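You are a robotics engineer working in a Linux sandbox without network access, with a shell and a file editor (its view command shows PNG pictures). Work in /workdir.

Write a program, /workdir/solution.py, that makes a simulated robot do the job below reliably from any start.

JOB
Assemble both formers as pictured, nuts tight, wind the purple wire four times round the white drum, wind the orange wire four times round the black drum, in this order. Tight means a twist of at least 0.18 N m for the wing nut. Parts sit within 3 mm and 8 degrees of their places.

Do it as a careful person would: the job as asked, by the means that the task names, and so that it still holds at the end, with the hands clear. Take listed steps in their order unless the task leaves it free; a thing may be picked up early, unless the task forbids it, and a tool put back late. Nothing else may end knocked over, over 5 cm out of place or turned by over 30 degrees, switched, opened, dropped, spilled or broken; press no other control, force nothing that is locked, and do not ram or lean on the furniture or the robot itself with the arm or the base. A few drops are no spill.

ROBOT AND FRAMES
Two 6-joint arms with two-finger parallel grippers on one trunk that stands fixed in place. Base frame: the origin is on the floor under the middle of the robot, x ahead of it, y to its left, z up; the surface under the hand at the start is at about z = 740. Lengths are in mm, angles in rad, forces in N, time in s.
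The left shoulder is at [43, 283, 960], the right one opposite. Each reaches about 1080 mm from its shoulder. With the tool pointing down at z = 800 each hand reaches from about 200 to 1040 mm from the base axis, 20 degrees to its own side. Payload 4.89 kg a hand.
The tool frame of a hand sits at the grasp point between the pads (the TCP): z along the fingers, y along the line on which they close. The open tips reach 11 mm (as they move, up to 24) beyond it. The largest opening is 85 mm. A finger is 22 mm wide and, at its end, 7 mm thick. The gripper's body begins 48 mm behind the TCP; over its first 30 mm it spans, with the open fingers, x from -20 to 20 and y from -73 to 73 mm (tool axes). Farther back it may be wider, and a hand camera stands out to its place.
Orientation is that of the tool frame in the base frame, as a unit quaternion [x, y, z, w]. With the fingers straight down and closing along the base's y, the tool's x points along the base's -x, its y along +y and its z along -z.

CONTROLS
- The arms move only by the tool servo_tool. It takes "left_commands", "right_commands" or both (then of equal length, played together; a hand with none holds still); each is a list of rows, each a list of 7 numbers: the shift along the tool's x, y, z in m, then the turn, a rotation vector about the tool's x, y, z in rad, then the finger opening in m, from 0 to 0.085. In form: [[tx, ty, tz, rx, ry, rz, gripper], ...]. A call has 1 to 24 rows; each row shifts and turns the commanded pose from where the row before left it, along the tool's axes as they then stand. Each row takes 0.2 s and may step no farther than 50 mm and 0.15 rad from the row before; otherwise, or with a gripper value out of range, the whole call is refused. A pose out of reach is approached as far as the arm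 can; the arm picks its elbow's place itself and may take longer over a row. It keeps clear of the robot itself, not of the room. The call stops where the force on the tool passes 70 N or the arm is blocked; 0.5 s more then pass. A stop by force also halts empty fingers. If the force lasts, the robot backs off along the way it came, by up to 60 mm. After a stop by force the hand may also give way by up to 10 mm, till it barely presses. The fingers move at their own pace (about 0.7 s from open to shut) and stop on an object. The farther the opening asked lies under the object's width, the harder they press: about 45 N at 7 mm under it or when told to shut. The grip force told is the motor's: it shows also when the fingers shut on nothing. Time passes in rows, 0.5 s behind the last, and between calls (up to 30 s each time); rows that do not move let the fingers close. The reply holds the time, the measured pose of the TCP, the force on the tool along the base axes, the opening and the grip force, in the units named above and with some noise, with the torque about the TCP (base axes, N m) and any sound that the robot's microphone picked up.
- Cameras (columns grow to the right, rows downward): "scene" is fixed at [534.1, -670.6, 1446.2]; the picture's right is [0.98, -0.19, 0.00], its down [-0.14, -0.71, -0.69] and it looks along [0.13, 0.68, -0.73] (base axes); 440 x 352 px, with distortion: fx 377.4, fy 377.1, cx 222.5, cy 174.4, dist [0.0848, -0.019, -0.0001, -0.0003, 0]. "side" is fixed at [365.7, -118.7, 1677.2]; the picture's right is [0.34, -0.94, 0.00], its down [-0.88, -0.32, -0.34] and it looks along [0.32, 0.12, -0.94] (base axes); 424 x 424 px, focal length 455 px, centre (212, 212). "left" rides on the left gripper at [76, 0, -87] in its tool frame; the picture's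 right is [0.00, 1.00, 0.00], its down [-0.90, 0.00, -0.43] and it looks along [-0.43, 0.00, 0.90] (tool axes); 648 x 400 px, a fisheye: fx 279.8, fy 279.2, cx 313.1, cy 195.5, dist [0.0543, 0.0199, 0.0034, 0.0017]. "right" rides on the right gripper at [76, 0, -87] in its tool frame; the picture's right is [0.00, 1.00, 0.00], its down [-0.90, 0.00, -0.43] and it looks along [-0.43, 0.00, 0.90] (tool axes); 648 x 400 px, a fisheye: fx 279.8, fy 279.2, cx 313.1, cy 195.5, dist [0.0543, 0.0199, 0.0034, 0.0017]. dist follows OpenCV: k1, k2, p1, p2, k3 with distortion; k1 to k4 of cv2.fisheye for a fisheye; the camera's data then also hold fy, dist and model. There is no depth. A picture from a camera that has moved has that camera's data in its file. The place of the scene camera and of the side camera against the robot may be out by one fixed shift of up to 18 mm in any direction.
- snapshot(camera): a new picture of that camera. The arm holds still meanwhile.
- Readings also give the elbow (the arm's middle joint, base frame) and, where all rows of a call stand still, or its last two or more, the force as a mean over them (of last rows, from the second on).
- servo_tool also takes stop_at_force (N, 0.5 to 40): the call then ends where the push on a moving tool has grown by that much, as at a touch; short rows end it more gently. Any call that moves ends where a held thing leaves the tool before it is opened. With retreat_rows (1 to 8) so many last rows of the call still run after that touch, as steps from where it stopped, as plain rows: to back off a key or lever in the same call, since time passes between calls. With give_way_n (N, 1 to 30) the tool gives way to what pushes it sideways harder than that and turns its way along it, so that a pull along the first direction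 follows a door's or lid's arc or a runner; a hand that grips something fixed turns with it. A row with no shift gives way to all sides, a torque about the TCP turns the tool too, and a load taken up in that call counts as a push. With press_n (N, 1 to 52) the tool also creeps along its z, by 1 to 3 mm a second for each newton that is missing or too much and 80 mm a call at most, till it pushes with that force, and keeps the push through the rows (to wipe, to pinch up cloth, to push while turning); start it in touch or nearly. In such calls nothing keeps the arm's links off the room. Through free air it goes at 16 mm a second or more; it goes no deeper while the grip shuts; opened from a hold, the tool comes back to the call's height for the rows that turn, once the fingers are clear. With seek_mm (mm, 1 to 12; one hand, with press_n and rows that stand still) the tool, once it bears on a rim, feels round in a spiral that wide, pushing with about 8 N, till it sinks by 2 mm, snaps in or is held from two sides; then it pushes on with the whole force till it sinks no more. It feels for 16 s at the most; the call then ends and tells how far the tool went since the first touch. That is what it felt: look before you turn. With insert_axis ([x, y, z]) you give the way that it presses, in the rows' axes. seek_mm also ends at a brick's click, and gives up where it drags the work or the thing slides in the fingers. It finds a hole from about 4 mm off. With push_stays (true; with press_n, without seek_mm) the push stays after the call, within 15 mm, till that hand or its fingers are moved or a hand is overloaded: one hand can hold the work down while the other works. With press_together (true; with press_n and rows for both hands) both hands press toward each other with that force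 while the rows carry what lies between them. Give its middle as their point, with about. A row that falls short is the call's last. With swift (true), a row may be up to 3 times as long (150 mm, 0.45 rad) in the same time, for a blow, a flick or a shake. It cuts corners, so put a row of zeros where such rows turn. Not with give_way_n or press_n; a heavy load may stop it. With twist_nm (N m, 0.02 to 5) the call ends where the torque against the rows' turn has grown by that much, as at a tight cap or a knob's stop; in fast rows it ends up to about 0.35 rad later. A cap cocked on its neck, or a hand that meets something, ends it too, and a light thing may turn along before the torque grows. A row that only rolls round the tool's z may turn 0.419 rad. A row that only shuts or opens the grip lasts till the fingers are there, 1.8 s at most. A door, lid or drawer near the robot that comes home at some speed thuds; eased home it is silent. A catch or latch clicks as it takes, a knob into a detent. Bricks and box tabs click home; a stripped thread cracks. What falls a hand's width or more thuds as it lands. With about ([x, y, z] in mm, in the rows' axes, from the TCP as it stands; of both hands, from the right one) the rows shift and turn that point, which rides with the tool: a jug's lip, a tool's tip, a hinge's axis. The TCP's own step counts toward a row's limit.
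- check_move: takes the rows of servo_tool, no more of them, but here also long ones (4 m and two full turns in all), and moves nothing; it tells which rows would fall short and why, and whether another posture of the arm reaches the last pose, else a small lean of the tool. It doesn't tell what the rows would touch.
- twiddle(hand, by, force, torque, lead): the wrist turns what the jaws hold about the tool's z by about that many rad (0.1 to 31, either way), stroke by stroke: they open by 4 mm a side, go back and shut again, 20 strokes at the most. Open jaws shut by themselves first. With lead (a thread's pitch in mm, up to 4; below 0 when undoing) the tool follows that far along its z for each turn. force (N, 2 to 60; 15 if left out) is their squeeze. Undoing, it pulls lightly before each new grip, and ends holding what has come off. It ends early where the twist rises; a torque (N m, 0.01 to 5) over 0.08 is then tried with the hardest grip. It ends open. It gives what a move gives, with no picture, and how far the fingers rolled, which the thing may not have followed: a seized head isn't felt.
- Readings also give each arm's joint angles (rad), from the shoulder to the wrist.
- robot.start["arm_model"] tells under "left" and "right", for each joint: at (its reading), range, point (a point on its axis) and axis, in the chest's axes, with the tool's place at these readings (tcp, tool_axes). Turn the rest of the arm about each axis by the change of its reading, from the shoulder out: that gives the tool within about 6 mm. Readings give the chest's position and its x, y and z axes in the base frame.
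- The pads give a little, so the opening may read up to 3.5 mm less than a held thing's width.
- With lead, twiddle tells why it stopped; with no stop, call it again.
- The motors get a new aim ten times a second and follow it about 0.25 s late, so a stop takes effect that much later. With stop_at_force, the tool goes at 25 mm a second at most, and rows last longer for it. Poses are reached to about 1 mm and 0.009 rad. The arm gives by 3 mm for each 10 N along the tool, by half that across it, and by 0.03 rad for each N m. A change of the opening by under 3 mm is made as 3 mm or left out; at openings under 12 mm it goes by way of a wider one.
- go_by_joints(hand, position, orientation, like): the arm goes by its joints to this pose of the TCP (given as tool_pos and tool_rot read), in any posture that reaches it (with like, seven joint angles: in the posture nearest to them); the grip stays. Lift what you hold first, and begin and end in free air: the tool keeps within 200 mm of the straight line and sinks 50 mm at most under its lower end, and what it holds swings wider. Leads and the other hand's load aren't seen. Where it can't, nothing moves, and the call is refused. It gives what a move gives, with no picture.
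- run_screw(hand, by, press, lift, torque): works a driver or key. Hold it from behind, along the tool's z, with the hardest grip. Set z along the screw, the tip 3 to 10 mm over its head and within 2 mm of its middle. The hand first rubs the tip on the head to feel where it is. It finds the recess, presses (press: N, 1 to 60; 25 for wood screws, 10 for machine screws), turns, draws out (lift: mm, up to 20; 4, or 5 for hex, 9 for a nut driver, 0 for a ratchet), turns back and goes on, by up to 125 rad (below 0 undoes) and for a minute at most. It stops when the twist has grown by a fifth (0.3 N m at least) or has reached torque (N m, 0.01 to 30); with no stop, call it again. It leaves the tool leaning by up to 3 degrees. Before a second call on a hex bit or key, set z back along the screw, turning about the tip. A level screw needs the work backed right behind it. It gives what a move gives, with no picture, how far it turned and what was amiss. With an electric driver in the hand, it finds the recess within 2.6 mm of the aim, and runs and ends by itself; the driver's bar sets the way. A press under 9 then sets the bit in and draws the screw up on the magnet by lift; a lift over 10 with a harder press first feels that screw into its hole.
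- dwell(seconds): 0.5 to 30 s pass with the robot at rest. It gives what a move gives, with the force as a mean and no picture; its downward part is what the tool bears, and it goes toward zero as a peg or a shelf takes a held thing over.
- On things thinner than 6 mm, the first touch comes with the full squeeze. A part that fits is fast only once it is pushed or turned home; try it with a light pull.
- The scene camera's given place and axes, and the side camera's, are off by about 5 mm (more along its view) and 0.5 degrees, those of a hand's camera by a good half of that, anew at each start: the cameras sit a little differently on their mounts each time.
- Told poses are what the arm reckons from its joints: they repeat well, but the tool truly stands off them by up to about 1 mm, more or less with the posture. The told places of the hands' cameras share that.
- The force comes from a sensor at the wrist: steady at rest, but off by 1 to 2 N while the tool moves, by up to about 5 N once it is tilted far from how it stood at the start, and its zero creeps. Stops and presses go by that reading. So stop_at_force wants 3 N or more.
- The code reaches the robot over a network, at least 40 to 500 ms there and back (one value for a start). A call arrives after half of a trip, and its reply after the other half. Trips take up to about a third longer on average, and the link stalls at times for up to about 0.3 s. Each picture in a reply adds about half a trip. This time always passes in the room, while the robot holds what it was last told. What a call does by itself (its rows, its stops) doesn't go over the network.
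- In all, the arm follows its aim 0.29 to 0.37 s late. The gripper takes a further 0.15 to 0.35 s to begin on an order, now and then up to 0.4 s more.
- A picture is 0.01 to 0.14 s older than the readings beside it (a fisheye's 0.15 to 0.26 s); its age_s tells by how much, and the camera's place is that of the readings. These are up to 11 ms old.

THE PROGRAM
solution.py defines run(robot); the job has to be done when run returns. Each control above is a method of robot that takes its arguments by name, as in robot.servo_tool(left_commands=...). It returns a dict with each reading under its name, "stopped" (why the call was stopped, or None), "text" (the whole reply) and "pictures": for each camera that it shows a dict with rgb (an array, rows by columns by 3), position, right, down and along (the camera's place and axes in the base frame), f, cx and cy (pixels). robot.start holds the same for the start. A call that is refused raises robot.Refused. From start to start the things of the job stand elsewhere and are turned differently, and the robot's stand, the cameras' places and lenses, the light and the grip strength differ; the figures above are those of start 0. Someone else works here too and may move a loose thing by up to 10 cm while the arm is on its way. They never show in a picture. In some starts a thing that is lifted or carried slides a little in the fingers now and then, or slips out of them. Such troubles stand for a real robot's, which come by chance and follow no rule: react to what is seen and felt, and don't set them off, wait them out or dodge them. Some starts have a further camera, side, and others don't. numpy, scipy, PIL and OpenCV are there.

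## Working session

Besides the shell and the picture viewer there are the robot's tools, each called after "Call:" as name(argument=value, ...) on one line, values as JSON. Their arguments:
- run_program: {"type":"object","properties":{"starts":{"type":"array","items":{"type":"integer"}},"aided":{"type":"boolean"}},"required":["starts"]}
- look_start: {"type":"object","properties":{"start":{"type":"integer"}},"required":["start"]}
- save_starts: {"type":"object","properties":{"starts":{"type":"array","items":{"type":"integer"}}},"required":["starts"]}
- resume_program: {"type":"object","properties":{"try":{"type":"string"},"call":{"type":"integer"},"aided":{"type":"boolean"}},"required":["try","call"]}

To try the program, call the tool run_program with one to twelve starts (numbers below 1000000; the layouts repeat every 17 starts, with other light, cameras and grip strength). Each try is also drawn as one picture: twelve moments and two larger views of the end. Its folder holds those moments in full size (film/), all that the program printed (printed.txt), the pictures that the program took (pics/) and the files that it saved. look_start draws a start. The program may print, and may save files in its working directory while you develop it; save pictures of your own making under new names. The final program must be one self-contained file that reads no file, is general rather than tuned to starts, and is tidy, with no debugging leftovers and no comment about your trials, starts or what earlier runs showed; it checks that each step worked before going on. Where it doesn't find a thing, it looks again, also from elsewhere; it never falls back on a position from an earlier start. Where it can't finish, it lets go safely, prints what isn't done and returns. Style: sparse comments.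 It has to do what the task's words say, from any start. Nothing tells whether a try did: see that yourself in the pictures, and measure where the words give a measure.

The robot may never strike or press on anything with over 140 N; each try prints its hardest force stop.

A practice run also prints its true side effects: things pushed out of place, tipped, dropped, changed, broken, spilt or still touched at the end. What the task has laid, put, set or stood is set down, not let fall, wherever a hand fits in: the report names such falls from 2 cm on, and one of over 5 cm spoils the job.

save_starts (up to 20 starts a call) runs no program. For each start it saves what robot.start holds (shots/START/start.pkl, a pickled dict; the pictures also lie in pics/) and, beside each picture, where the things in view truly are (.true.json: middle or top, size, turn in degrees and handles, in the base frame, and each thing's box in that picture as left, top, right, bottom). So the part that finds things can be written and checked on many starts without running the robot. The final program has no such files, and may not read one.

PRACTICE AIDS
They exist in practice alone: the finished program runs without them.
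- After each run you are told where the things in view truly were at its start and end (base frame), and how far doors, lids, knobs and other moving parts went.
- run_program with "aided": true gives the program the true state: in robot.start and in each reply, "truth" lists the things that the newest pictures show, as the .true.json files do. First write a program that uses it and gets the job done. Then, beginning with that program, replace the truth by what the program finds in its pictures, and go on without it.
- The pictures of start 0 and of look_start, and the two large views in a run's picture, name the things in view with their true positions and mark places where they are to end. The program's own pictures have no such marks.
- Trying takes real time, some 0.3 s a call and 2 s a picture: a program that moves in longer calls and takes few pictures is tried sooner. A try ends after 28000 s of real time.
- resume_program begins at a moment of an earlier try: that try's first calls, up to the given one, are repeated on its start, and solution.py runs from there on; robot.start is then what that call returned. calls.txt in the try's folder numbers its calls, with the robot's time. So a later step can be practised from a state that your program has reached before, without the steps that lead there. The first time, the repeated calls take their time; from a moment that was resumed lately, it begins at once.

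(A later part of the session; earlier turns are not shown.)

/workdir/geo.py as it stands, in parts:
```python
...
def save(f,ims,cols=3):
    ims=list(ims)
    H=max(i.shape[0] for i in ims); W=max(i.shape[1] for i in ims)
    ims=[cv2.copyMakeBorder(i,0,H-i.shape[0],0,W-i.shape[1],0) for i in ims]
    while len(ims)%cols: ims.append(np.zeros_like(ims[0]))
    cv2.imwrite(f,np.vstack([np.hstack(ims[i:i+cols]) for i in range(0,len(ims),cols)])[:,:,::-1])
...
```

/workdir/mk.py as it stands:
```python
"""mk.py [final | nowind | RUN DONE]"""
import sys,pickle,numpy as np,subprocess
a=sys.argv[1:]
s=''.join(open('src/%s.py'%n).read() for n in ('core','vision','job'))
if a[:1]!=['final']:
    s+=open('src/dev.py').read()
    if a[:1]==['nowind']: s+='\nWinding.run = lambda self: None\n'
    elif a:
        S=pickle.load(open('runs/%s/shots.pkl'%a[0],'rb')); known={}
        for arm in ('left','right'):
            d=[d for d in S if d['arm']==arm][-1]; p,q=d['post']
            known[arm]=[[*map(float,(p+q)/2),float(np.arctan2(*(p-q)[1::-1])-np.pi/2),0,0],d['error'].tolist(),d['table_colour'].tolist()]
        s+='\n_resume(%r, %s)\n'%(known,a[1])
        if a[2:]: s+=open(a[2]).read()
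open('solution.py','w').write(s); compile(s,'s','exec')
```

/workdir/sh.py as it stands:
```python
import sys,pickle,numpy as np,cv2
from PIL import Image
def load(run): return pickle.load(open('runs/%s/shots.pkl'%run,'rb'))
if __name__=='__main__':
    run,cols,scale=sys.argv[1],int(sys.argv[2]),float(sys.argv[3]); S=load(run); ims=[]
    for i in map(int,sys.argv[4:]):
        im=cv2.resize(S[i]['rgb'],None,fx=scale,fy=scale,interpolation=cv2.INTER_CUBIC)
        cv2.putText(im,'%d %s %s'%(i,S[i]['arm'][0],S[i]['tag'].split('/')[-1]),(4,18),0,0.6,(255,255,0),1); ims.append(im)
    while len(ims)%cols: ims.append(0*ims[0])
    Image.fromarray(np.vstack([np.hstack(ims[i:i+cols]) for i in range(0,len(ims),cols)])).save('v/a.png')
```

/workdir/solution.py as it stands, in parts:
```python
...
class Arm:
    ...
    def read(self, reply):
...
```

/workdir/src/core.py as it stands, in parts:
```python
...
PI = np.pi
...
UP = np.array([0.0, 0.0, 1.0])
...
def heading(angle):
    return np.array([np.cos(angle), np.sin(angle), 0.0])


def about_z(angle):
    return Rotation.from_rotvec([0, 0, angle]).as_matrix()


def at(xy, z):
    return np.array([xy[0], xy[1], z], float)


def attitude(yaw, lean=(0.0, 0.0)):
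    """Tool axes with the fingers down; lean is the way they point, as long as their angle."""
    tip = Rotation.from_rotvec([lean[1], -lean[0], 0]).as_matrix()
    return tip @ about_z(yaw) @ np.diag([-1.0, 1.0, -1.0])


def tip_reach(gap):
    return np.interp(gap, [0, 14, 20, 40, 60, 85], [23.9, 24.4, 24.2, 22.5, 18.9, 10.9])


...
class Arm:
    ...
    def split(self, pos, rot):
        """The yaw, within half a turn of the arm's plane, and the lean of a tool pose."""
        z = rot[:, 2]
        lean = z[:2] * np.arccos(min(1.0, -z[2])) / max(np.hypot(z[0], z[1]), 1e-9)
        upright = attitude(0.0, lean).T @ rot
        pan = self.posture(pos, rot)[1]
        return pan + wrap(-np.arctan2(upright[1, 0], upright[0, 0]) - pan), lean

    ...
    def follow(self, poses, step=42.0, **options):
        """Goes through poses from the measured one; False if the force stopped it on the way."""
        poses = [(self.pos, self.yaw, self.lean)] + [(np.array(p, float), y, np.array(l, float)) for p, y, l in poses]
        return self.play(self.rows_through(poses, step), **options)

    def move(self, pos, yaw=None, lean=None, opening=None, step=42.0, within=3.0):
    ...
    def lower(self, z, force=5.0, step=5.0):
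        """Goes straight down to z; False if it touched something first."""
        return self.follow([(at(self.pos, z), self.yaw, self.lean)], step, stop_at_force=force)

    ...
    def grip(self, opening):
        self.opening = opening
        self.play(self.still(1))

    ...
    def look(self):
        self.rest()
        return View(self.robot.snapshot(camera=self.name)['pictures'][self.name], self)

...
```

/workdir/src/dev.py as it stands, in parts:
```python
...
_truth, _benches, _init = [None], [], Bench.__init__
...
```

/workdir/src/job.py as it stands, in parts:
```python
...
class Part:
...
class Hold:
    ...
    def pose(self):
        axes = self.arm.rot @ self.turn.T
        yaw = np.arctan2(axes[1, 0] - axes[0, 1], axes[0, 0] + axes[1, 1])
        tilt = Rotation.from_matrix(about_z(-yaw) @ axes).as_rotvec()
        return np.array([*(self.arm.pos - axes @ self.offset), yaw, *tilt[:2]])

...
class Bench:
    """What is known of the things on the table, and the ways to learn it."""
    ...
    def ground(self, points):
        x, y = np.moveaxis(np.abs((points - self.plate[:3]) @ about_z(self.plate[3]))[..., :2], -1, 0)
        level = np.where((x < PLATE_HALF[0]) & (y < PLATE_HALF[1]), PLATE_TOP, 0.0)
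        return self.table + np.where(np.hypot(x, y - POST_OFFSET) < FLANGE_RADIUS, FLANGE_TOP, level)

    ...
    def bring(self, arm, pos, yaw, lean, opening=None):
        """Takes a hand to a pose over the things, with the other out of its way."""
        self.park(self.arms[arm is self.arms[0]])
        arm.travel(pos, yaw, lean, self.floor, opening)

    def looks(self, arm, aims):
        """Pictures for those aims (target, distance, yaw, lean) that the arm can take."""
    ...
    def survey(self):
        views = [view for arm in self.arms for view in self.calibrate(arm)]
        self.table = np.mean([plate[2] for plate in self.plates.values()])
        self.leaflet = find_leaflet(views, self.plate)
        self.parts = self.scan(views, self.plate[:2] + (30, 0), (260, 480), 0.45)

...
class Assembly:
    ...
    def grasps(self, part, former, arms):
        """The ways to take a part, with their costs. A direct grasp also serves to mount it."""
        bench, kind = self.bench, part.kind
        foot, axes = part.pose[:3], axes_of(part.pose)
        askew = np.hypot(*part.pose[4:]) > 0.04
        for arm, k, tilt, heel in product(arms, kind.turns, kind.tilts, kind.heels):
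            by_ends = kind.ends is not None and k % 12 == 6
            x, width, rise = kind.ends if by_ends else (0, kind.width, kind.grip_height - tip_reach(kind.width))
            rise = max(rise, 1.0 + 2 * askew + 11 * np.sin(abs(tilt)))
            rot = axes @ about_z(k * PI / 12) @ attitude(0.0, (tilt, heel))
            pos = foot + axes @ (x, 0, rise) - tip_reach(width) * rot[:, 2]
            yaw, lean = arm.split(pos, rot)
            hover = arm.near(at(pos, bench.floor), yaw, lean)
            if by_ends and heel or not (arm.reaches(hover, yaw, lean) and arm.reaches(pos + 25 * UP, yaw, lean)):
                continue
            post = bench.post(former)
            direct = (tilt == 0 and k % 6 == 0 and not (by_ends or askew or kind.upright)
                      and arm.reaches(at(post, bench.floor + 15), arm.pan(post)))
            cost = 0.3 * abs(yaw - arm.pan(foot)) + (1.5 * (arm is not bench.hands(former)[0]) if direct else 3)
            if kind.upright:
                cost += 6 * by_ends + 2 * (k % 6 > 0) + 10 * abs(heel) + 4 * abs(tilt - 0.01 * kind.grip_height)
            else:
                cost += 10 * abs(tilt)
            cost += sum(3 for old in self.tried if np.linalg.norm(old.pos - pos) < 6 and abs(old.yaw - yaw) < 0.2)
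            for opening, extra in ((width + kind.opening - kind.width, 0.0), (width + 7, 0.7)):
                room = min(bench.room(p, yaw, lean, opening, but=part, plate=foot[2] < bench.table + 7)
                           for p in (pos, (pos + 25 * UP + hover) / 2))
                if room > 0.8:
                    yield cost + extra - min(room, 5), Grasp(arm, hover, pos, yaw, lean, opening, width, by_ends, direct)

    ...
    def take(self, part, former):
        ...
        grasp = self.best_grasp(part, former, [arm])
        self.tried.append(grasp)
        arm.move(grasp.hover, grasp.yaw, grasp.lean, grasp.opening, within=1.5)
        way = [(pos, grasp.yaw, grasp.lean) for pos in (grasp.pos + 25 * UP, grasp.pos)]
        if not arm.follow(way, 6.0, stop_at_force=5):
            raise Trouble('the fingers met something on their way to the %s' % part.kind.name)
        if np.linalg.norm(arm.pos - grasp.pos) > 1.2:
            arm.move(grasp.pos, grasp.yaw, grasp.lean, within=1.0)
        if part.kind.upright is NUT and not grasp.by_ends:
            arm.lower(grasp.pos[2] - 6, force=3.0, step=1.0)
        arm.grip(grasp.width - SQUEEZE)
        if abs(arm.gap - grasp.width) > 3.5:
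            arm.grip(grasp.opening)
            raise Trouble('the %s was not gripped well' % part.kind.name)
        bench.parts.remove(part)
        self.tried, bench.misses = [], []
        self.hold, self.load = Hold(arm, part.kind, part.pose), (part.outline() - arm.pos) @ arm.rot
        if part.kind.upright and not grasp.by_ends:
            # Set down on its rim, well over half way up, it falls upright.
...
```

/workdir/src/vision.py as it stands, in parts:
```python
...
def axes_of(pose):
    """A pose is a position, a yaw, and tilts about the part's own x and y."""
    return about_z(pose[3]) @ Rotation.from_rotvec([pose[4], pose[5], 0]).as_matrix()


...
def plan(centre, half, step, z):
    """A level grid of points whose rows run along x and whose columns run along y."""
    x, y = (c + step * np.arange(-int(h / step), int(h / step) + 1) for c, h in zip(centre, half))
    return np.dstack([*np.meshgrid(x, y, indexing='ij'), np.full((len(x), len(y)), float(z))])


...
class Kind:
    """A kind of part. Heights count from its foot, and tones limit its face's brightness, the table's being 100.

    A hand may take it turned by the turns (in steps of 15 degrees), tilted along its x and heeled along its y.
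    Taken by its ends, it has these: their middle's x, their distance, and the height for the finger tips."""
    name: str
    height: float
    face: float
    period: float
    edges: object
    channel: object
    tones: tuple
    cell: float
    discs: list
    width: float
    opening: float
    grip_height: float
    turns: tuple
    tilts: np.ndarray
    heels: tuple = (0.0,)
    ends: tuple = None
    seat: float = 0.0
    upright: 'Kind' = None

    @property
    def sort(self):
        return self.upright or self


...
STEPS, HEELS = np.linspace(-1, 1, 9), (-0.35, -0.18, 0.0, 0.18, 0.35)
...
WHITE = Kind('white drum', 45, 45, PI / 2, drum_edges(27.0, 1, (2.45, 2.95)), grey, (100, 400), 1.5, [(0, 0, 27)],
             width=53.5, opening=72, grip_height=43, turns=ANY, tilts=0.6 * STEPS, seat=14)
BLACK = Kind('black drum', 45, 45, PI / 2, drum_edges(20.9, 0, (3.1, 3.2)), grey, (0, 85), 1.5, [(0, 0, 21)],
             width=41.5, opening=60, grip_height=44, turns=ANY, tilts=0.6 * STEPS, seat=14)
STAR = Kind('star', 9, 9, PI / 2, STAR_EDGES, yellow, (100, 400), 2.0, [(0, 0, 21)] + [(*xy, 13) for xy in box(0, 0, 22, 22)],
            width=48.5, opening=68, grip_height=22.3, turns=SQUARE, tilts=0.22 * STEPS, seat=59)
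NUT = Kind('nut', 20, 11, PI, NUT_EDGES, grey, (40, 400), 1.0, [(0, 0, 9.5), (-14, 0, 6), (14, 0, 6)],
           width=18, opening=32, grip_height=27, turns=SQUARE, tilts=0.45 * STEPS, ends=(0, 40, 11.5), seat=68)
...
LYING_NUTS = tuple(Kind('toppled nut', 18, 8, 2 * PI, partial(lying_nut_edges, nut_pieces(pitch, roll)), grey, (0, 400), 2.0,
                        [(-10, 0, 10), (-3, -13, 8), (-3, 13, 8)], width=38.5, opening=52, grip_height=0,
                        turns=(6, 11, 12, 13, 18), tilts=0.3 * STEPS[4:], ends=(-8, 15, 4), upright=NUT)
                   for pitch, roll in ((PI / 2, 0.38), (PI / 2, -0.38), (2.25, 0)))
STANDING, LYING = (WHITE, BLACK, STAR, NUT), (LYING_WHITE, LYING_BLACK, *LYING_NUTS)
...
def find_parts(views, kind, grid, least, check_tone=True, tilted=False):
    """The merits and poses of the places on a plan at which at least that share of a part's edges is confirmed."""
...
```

```bash
cd /workdir && python - <<'E'
import sh,cv2,numpy as np
from PIL import Image
S=sh.load('038_start23'); ims=[]
for i in range(3,len(S)):
    M=np.array([[1/2.8,0,313-90],[0,1/2.8,240-60]])
    im=cv2.warpAffine((255*(S[i]['rgb']/255.)**0.7).astype(np.uint8),M,(504,336),flags=cv2.INTER_CUBIC|cv2.WARP_INVERSE_MAP)
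    cv2.putText(im,str(i),(4,18),0,0.6,(255,255,0),1); ims.append(im)
while len(ims)%3: ims.append(0*ims[0])
Image.fromarray(np.vstack([np.hstack(ims[i:i+3]) for i in range(0,len(ims),3)])).save('v/b.png')
E
tail -12 runs/038_start23/log.txt | cut -c1-200
```

```text
 996.3          #22 l dwell  -> [685.8  56.2 761.8] gap 44.4 F [0.2 0.8 3.8] tz -0.01  
 996.3        picture 4
 998.8          #24 l servo1  -> [685.1  56.3 762.3] gap 39.5 F [-0.8  1.2  5.6] tz -0.02  
1000.0          #25 l dwell  -> [685.1  56.3 762.3] gap 39.5 F [-0.9  1.   5.6] tz -0.02  
1000.0        picture 5
1001.7          #27 l servo1  -> [685.4  56.1 763.2] gap 31.8 F [-0.4  0.3  7.2] tz -0.01  
1002.9          #28 l dwell  -> [685.4  56.1 763.2] gap 31.8 F [-0.4  0.3  7.2] tz -0.01  
1002.9        picture 6
1005.2          #30 l servo1  -> [685.4  56.  763.5] gap 27.3 F [-1.6  0.8  8.4] tz -0.03  
1006.5          #31 l dwell  -> [685.4  56.  763.5] gap 27.3 F [-1.4  0.8  8.4] tz -0.03  
1006.5        picture 7
1008.7          #33 l servo1  -> [685.7  56.5 763.8] gap 24.5 F [-0.1  0.1  2.7] tz -0.03 stopped in row 1 (left hand): the held thing left the tool; the comman 
```

View /workdir/v/b.png

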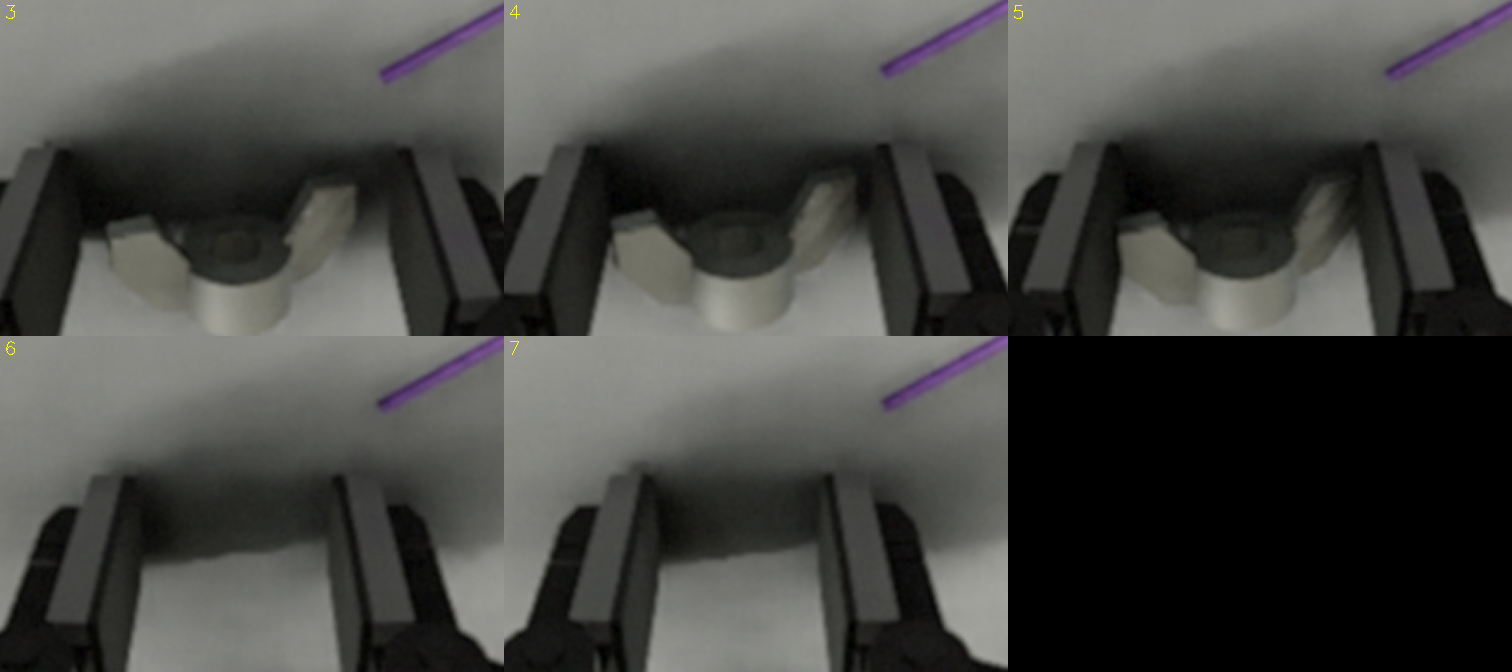

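```bash
cd /workdir && python sh.py 038_start23 2 1.2 4 5 6 7
```

```text
(no output)
```

View /workdir/v/a.png

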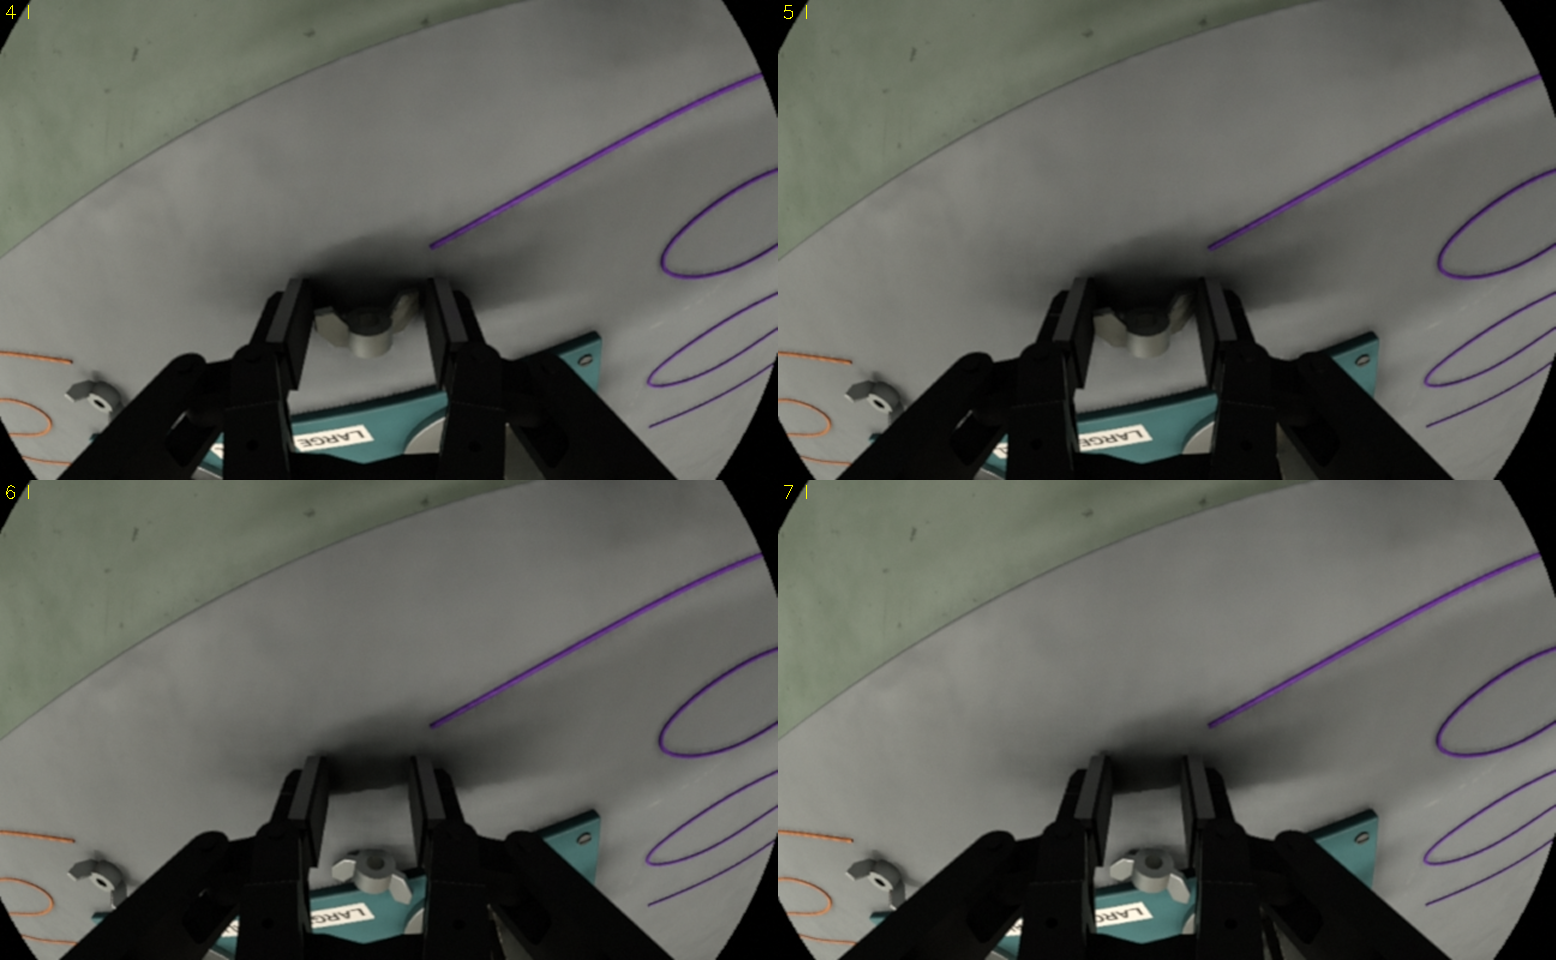

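```bash
cd /workdir && cat > x3.py <<'E'


def _find(bench, arm, near):
    pan = arm.pan(near)
    views = bench.looks(arm, [(near[:2], 220, pan + t, 0.25 * heading(pan + t)[:2]) for t in (-1.0, 0.0, 1.0)])
    t = min((t for t in _truth[0] if 'nut' in t['name']), key=lambda t: np.linalg.norm(np.array(t['centre'])[:2] - near[:2]))
    near = np.array(t['centre'], float)
    found = []
    for kind in LYING_NUTS:
        grid = plan(near, (40, 40), 2.0, bench.table)
        grid[..., 2] = bench.ground(grid)
        found += [(m, Part(kind, p)) for m, p in find_parts(views, kind, grid, 0.4)]
    m, part = max(found, key=lambda i: i[0])
    print('found', LYING_NUTS.index(part.kind), part.pose, 'merit %.2f' % m, near)
    return part


def _attempt(bench, arm, part, mode, heel, tilt, turn):
    s = (1, -1, 0)[LYING_NUTS.index(part.kind)]
    axes, opts = axes_of(part.pose), []
    for k in (0, 1):
        rot = axes @ attitude(PI * k, (tilt * (1 - 2 * k), s * heel))
        width, y, rise = (39.5, 0, 33.5 * np.sin(heel) + 3 + 11 * tilt) if mode == 'tips' else (28, 4.8 * s, 7.3)
        pos = part.pose[:3] + axes @ (0 if mode == 'tips' else -4, y, rise) - tip_reach(width) * rot[:, 2]
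        yaw, lean = arm.split(pos, rot)
        opts.append((abs(yaw - arm.pan(pos)), pos, yaw, lean))
    _, pos, yaw, lean = min(opts, key=lambda o: o[0])
    bench.bring(arm, at(pos, bench.floor), yaw, lean, width + 12)
    arm.follow([(p, yaw, lean) for p in (pos + 25 * UP, pos)], 6.0, stop_at_force=5)
    if mode == 'tips':
        arm.lower(pos[2] - 9, force=3.0, step=1.0)
    else:
        arm.move(pos, yaw, lean, within=0.7)
    arm.look()
    try:
        arm.grip(width - 6); arm.look()
        print(mode, heel, tilt, ' gap', arm.gap, 'z', arm.pos[2], 'F', arm.force, 'picture', len(_shots) - 1)
        z = arm.pos[2]
        arm.move(arm.pos + 25 * UP, step=8); arm.look()
        print('  lifted gap', arm.gap)
        if abs(arm.gap - width) < 3.5:
            arm.move(at((680, 50), arm.pos[2]), arm.yaw + turn, (about_z(turn) @ at(arm.lean, 0))[:2], step=10)
            arm.lower(z - 3, force=3.0, step=2.0)
    except Trouble as t:
        print('  ', t)
    try:
        arm.grip(width + 10)
    except Trouble as t:
        pass
    arm.rise(bench.floor)


def _run(robot):
    bench = Bench(robot); bench.survey()
    for f, ks in zip(bench.formers, ((WHITE, STAR), (BLACK, STAR))): f.mounted = list(ks)
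    arm = bench.arms[0]
    near = np.array([685.0, 55.5, 740])
    for i, (mode, heel, tilt) in enumerate(PLAN):
        part = _find(bench, arm, near); near = part.pose[:3]
        _attempt(bench, arm, part, mode, heel, tilt, 0.4 * (-1)**i)


PLAN = [('tips', 0.25, 0), ('tips', 0.25, 0), ('tips', 0.3, 0), ('hub', 0, 0), ('hub', 0, 0), ('tips', 0.25, 0)]
E
python mk.py 037_start23 4 x3.py && echo ok
```

```text
ok
```

Call:
resume_program(try="037_start23", call=448, aided=true)

```text
start 23: the program ran to its end; ended at 1241 s after 176 calls; force stops 0; side effects: none; picture: runs/039_start23/film.png
truly, at the start (base frame, mm): white drum middle [960.0, -16.0, 762.0], turned 121.0 degrees; keeper star middle [952.0, 141.0, 744.0], turned 23.0 degrees; black drum middle [884.0, 44.0, 762.0], turned -174.0 degrees; keeper star middle [924.0, -126.0, 744.0], turned -56.0 degrees; wing nut middle [731.0, -7.0, 750.0], turned -67.0 degrees; wing nut middle [705.0, -127.0, 750.0], turned 18.0 degrees; purple wire middle [759.0, 285.0, 741.0]; orange wire middle [762.0, -333.0, 741.0]
truly, at the end (base frame, mm): white drum middle [803.0, 84.0, 777.0], turned -180.0 degrees; keeper star middle [803.0, 85.0, 804.0], turned 0.0 degrees; black drum middle [802.0, -136.0, 777.0], turned 180.0 degrees; keeper star middle [803.0, -135.0, 804.0], turned -89.0 degrees; wing nut middle [682.0, 58.0, 748.0], turned 90.0 degrees; wing nut middle [705.0, -127.0, 750.0], turned 18.0 degrees; purple wire middle [759.0, 284.0, 741.0]; orange wire middle [762.0, -333.0, 741.0]
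found 0 [686.3   56.47 739.84   2.83   0.     0.  ] merit 0.33 [691.  54. 748.]
tips 0.25 0  gap 40.2 z 767.9 F [-0.4 -0.2  4.1] picture 4
  lifted gap 39.9
found 0 [682.98  45.25 739.29   3.21   0.     0.  ] merit 0.36 [688.  46. 748.]
tips 0.25 0  gap 39.9 z 767.9 F [-0.6  0.2  4. ] picture 10
  lifted gap 39.9
found 0 [678.69  47.11 740.08   2.8    0.     0.  ] merit 0.31 [684.  45. 748.]
tips 0.3 0  gap 39.9 z 768.6 F [ 0.1 -0.3  2.1] picture 16
  lifted gap 39.9
found 0 [681.95  44.23 739.58   3.21   0.     0.  ] merit 0.38 [687.  45. 748.]
hub 0 0  gap 27.6 z 770.8 F [ 0.1 -0.1  1. ] picture 22
  lifted gap 27.6
found 0 [678.79  56.82 739.91   2.79   0.     0.  ] merit 0.30 [684.  55. 748.]
hub 0 0  gap 27.6 z 770.9 F [-0.3 -0.3  1. ] picture 28
  lifted gap 27.6
found 0 [676.85  55.17 739.62   3.16   0.     0.  ] merit 0.37 [682.  55. 748.]
tips 0.25 0  gap 31.5 z 772.5 F [ 0.3 -0.8  9.3] picture 34
   what the left hand held slipped out
ended at 1240 s
```

```bash
cd /workdir && cat > zf.py <<'E'
"""zf.py RUN idx...: zoom between the fingers"""
import sys,sh,cv2,numpy as np
from PIL import Image
S=sh.load(sys.argv[1]); ims=[]
for i in map(int,sys.argv[2:]):
    M=np.array([[1/2.2,0,313-85],[0,1/2.2,205]])
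    im=cv2.warpAffine((255*(S[i]['rgb']/255.)**0.7).astype(np.uint8),M,(374,330),flags=cv2.INTER_CUBIC|cv2.WARP_INVERSE_MAP)
    cv2.putText(im,str(i),(4,18),0,0.6,(255,255,0),1); ims.append(im)
while len(ims)%4: ims.append(0*ims[0])
Image.fromarray(np.vstack([np.hstack(ims[i:i+4]) for i in range(0,len(ims),4)])).save('v/b.png')
E
python zf.py 039_start23 3 4 5 15 21 22 23 27 28 29 33 34; tail -14 runs/039_start23/log.txt | cut -c1-190
```

```text
1217.7          #163 l dwell  -> [678.2  57.4 872.6] gap 85.0 F [-0.2 -0.2  0.1] tz 0.03  
1217.7        picture 32
1220.5          #165 l servo2  -> [678.1  57.2 889.3] gap 85.0 F [-0.5  0.  -0.7] tz 0.01  
1222.6          #166 l servo6  -> [677.   60.6 890.5] gap 51.1 F [-0.5  0.2  1.1] tz 0.01  
1228.1          #167 l servo21 {'stop_at_force': 5} -> [676.8  59.7 773.4] gap 51.1 F [-0.3  0.1  1.7] tz 0.02  
1230.6          #168 l servo10 {'stop_at_force': 3.0} -> [677.2  59.5 769.1] gap 51.1 F [-0.6  0.1  2.9] tz 0.02 stopped in row 8 (left hand): the force on the tool changed by as much 
1231.9          #169 l dwell  -> [677.2  59.5 769.1] gap 51.1 F [-0.7  0.1  2.9] tz 0.02  
1231.9        picture 33
1234.1          #171 l servo1  -> [677.4  59.  772.5] gap 31.5 F [-0.2 -0.9  9.2] tz 0.00  
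1235.4          #172 l dwell  -> [677.4  59.  772.5] gap 31.5 F [ 0.3 -0.8  9.3] tz -0.02  
1235.4        picture 34
1237.1          #174 l servo4  -> [677.1  59.2 785.7] gap 33.9 F [-0.8 -0.4  1.1] tz 0.01 stopped in row 3 (left hand): the held thing left the tool; the comman 
1238.6          #175 l servo1  -> [677.1  59.2 785.7] gap 50.0 F [-0.8  0.   0.6] tz -0.01  
1240.4          #176 l servo5  -> [677.8  59.2 890. ] gap 50.0 F [-0.2  0.2  0.7] tz -0.02  
```

View /workdir/v/b.png

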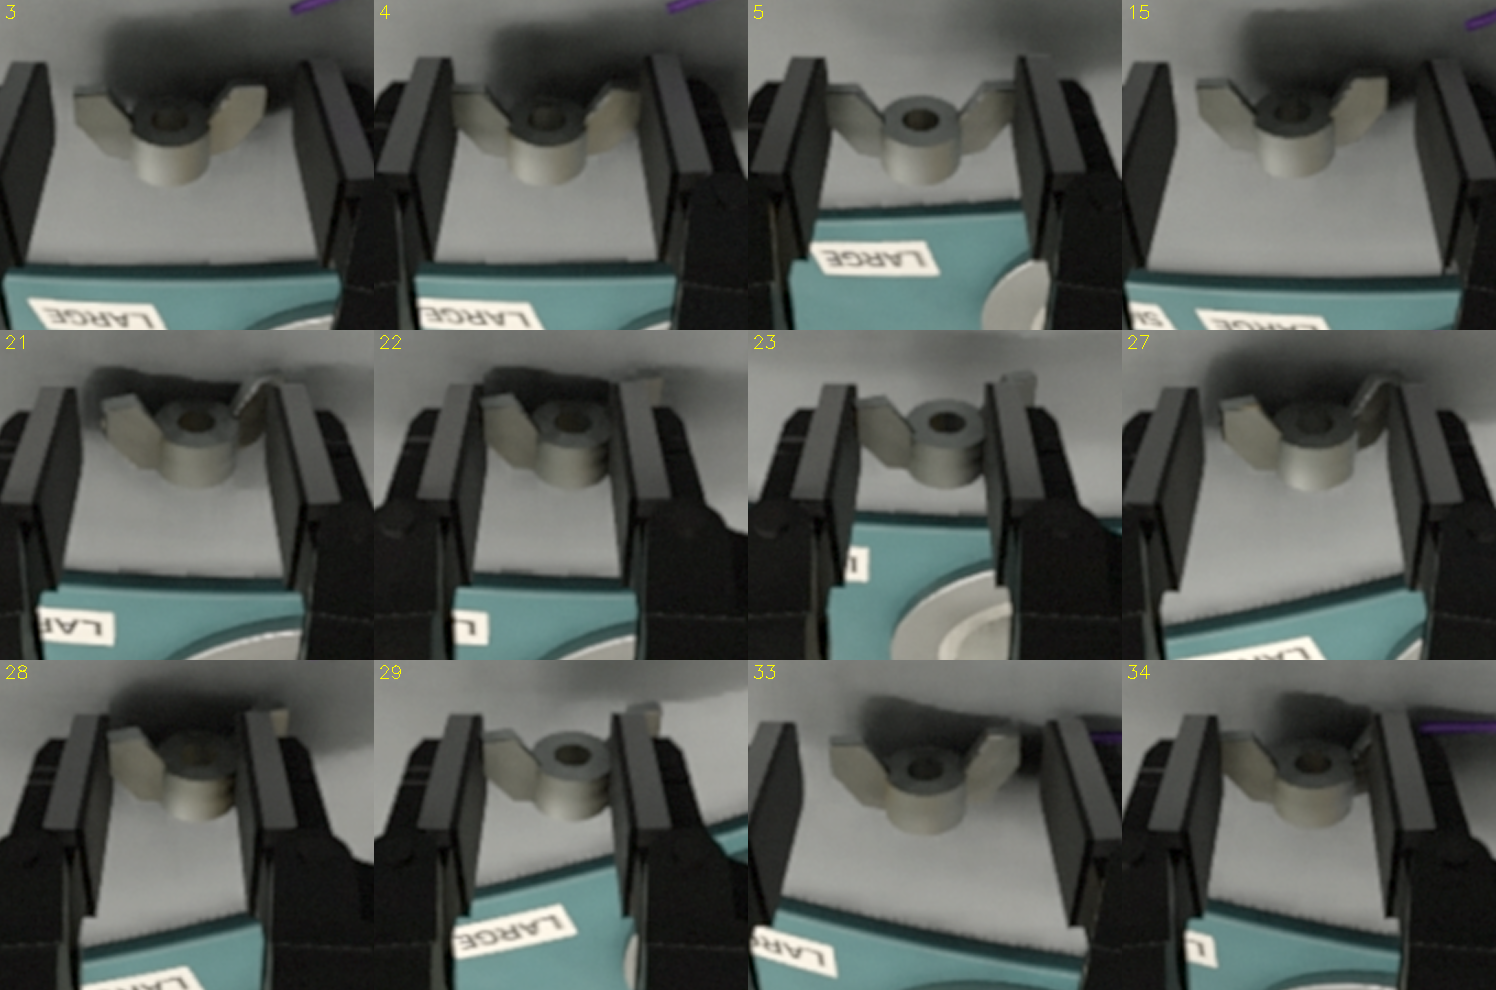

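```bash
cd /workdir && python - <<'E'
def edit(f,pairs):
    s=open(f).read()
    for a,b in pairs:
        assert s.count(a)==1,a
        s=s.replace(a,b)
    open(f,'w').write(s)
edit('src/vision.py',[
("""    heels: tuple = (0.0,)
""","""    heels: tuple = (0.0,)
    grip_at: tuple = (0.0, 0.0)
"""),
("""                        [(-10, 0, 10), (-3, -13, 8), (-3, 13, 8)], width=38.5, opening=52, grip_height=0,
                        turns=(6, 11, 12, 13, 18), tilts=0.3 * STEPS[4:], ends=(-8, 15, 4), upright=NUT)
                   for pitch, roll in ((PI / 2, 0.38), (PI / 2, -0.38), (2.25, 0)))""",
"""                        [(-10, 0, 10), (-3, -13, 8), (-3, 13, 8)], width=width, opening=width + 12, grip_height=height,
                        grip_at=(-4, 12.6 * roll), turns=(6, 11, 12, 13, 18), tilts=0.3 * STEPS[4:], ends=(-8, 15, 4), upright=NUT)
                   for pitch, roll, width, height in ((PI / 2, 0.38, 28, 30.8), (PI / 2, -0.38, 28, 30.8), (2.25, 0, 40, 24.5)))"""),
])
edit('src/job.py',[
("""            x, width, rise = kind.ends if by_ends else (0, kind.width, kind.grip_height - tip_reach(kind.width))
""","""            x, width, rise = kind.ends if by_ends else (kind.grip_at[0], kind.width, kind.grip_height - tip_reach(kind.width))
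"""),
("pos = foot + axes @ (x, 0, rise) -","pos = foot + axes @ (x, 0 if by_ends else kind.grip_at[1], rise) -"),
("4 * abs(tilt - 0.01 * kind.grip_height)","4 * abs(tilt - 0.38 * (kind.upright is not NUT))"),
("""        if part.kind.upright is NUT and not grasp.by_ends:
            arm.lower(grasp.pos[2] - 6, force=3.0, step=1.0)
""",""),
])
E
python mk.py && wc -l solution.py
```

```text
1579 solution.py
```

Call:
run_program(starts=[35,48,37,39], aided=false)

```text
start 35: the program ran to its end; ended at 1225 s after 566 calls; force stops 0; side effects: none; picture: runs/040_start35/film.png
truly, at the start (base frame, mm): white drum middle [789.0, -123.0, 762.0], turned 102.0 degrees; keeper star middle [803.0, 98.0, 744.0], turned -85.0 degrees; black drum middle [621.0, -19.0, 762.0], turned 11.0 degrees; keeper star middle [860.0, -348.0, 744.0], turned 39.0 degrees; wing nut middle [779.0, 10.0, 750.0], turned 140.0 degrees; wing nut middle [584.0, -129.0, 750.0], turned -90.0 degrees; purple wire middle [659.0, 235.0, 741.0]; orange wire middle [662.0, -383.0, 741.0]
truly, at the end (base frame, mm): white drum middle [703.0, 34.0, 776.0], turned -90.0 degrees; keeper star middle [703.0, 35.0, 803.0], turned -90.0 degrees; black drum middle [703.0, -185.0, 776.0], turned 0.0 degrees; keeper star middle [703.0, -185.0, 803.0], turned 0.0 degrees; wing nut middle [703.0, 35.0, 818.0], turned -142.0 degrees; wing nut middle [703.0, -185.0, 818.0], turned 118.0 degrees; purple wire middle [704.0, 82.0, 774.0]; orange wire middle [718.0, -251.0, 754.0]
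Trying again: what the left hand held slipped out
Trying again: the black drum was not gripped well
ended at 1225 s

start 48: the program ran to its end; ended at 1171 s after 589 calls; force stops 3, the hardest at 115 N; side effects: none; picture: runs/040_start48/film.png
truly, at the start (base frame, mm): white drum middle [889.0, -174.0, 762.0], turned 158.0 degrees; keeper star middle [946.0, 128.0, 744.0], turned 172.0 degrees; black drum middle [917.0, 39.0, 762.0], turned -55.0 degrees; keeper star middle [948.0, -317.0, 744.0], turned -126.0 degrees; wing nut middle [681.0, -112.0, 750.0], turned -167.0 degrees; wing nut middle [700.0, -182.0, 750.0], turned 97.0 degrees; purple wire middle [759.0, 185.0, 741.0]; orange wire middle [762.0, -433.0, 741.0]
truly, at the end (base frame, mm): white drum middle [803.0, -15.0, 776.0], turned 180.0 degrees; keeper star middle [803.0, -15.0, 803.0], turned 180.0 degrees; black drum middle [803.0, -235.0, 776.0], turned -90.0 degrees; keeper star middle [804.0, -235.0, 803.0], turned -93.0 degrees; wing nut middle [803.0, -15.0, 818.0], turned -138.0 degrees; wing nut middle [803.0, -235.0, 818.0], turned 70.0 degrees; purple wire middle [804.0, 35.0, 773.0]; orange wire middle [813.0, -363.0, 743.0]
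Trying again: the orange wire is not in the fingers
Trying again: the orange wire is not in the fingers
Trying again: the right hand was stopped: stopped in row 10 (right hand): the force on the tool passed its limit at 115 N (the readings are from after the stop); the commanded pose is now the measured one
Trying again: the right hand was stopped: stopped in row 14 (right hand): the force on the tool passed its limit at 82 N (the readings are from after the stop); the commanded pose is now the measured one
Trying again: the right hand was stopped: stopped in row 11 (right hand): the force on the tool passed its limit at 75 N (the readings are from after the stop); the commanded pose is now the measured one
Stopped: the orange wire could not be taken up
Not done: winding the orange wire
ended at 1171 s

start 37: the program ran to its end; ended at 1112 s after 588 calls; force stops 0; side effects: none; picture: runs/040_start37/film.png
truly, at the start (base frame, mm): white drum middle [857.0, -82.0, 762.0], turned 81.0 degrees; keeper star middle [844.0, 180.0, 744.0], turned 87.0 degrees; black drum middle [871.0, 81.0, 762.0], turned 52.0 degrees; keeper star middle [832.0, -202.0, 744.0], turned 89.0 degrees; wing nut middle [594.0, -23.0, 750.0], turned 60.0 degrees; wing nut middle [791.0, -53.0, 750.0], turned 90.0 degrees; purple wire middle [659.0, 285.0, 741.0]; orange wire middle [662.0, -333.0, 741.0]
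truly, at the end (base frame, mm): white drum middle [703.0, 85.0, 776.0], turned 90.0 degrees; keeper star middle [703.0, 85.0, 803.0], turned 90.0 degrees; black drum middle [702.0, -135.0, 776.0], turned 90.0 degrees; keeper star middle [703.0, -135.0, 803.0], turned 90.0 degrees; wing nut middle [703.0, -135.0, 818.0], turned 26.0 degrees; wing nut middle [703.0, 85.0, 818.0], turned -141.0 degrees; purple wire middle [698.0, 133.0, 753.0]; orange wire middle [721.0, -202.0, 758.0]
Trying again: the nut was not found on the stud
Trying again: what the left hand held slipped out
Trying again: the toppled nut is not where it was
ended at 1112 s

start 39: the program ran to its end; ended at 1036 s after 527 calls; force stops 0; side effects: none; picture: runs/040_start39/film.png
truly, at the start (base frame, mm): white drum middle [801.0, -135.0, 762.0], turned -22.0 degrees; keeper star middle [840.0, 165.0, 744.0], turned -162.0 degrees; black drum middle [619.0, -215.0, 762.0], turned 128.0 degrees; keeper star middle [860.0, -281.0, 744.0], turned -33.0 degrees; wing nut middle [789.0, 1.0, 750.0], turned 53.0 degrees; wing nut middle [611.0, -112.0, 750.0], turned 29.0 degrees; purple wire middle [659.0, 235.0, 741.0]; orange wire middle [662.0, -383.0, 741.0]
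truly, at the end (base frame, mm): white drum middle [703.0, 34.0, 776.0], turned 0.0 degrees; keeper star middle [703.0, 35.0, 803.0], turned 180.0 degrees; black drum middle [703.0, -185.0, 776.0], turned 90.0 degrees; keeper star middle [703.0, -185.0, 803.0], turned 0.0 degrees; wing nut middle [703.0, 35.0, 818.0], turned -140.0 degrees; wing nut middle [703.0, -185.0, 818.0], turned 70.0 degrees; purple wire middle [704.0, 80.0, 773.0]; orange wire middle [727.0, -254.0, 770.0]
Trying again: what the left hand held slipped out
ended at 1036 s
```

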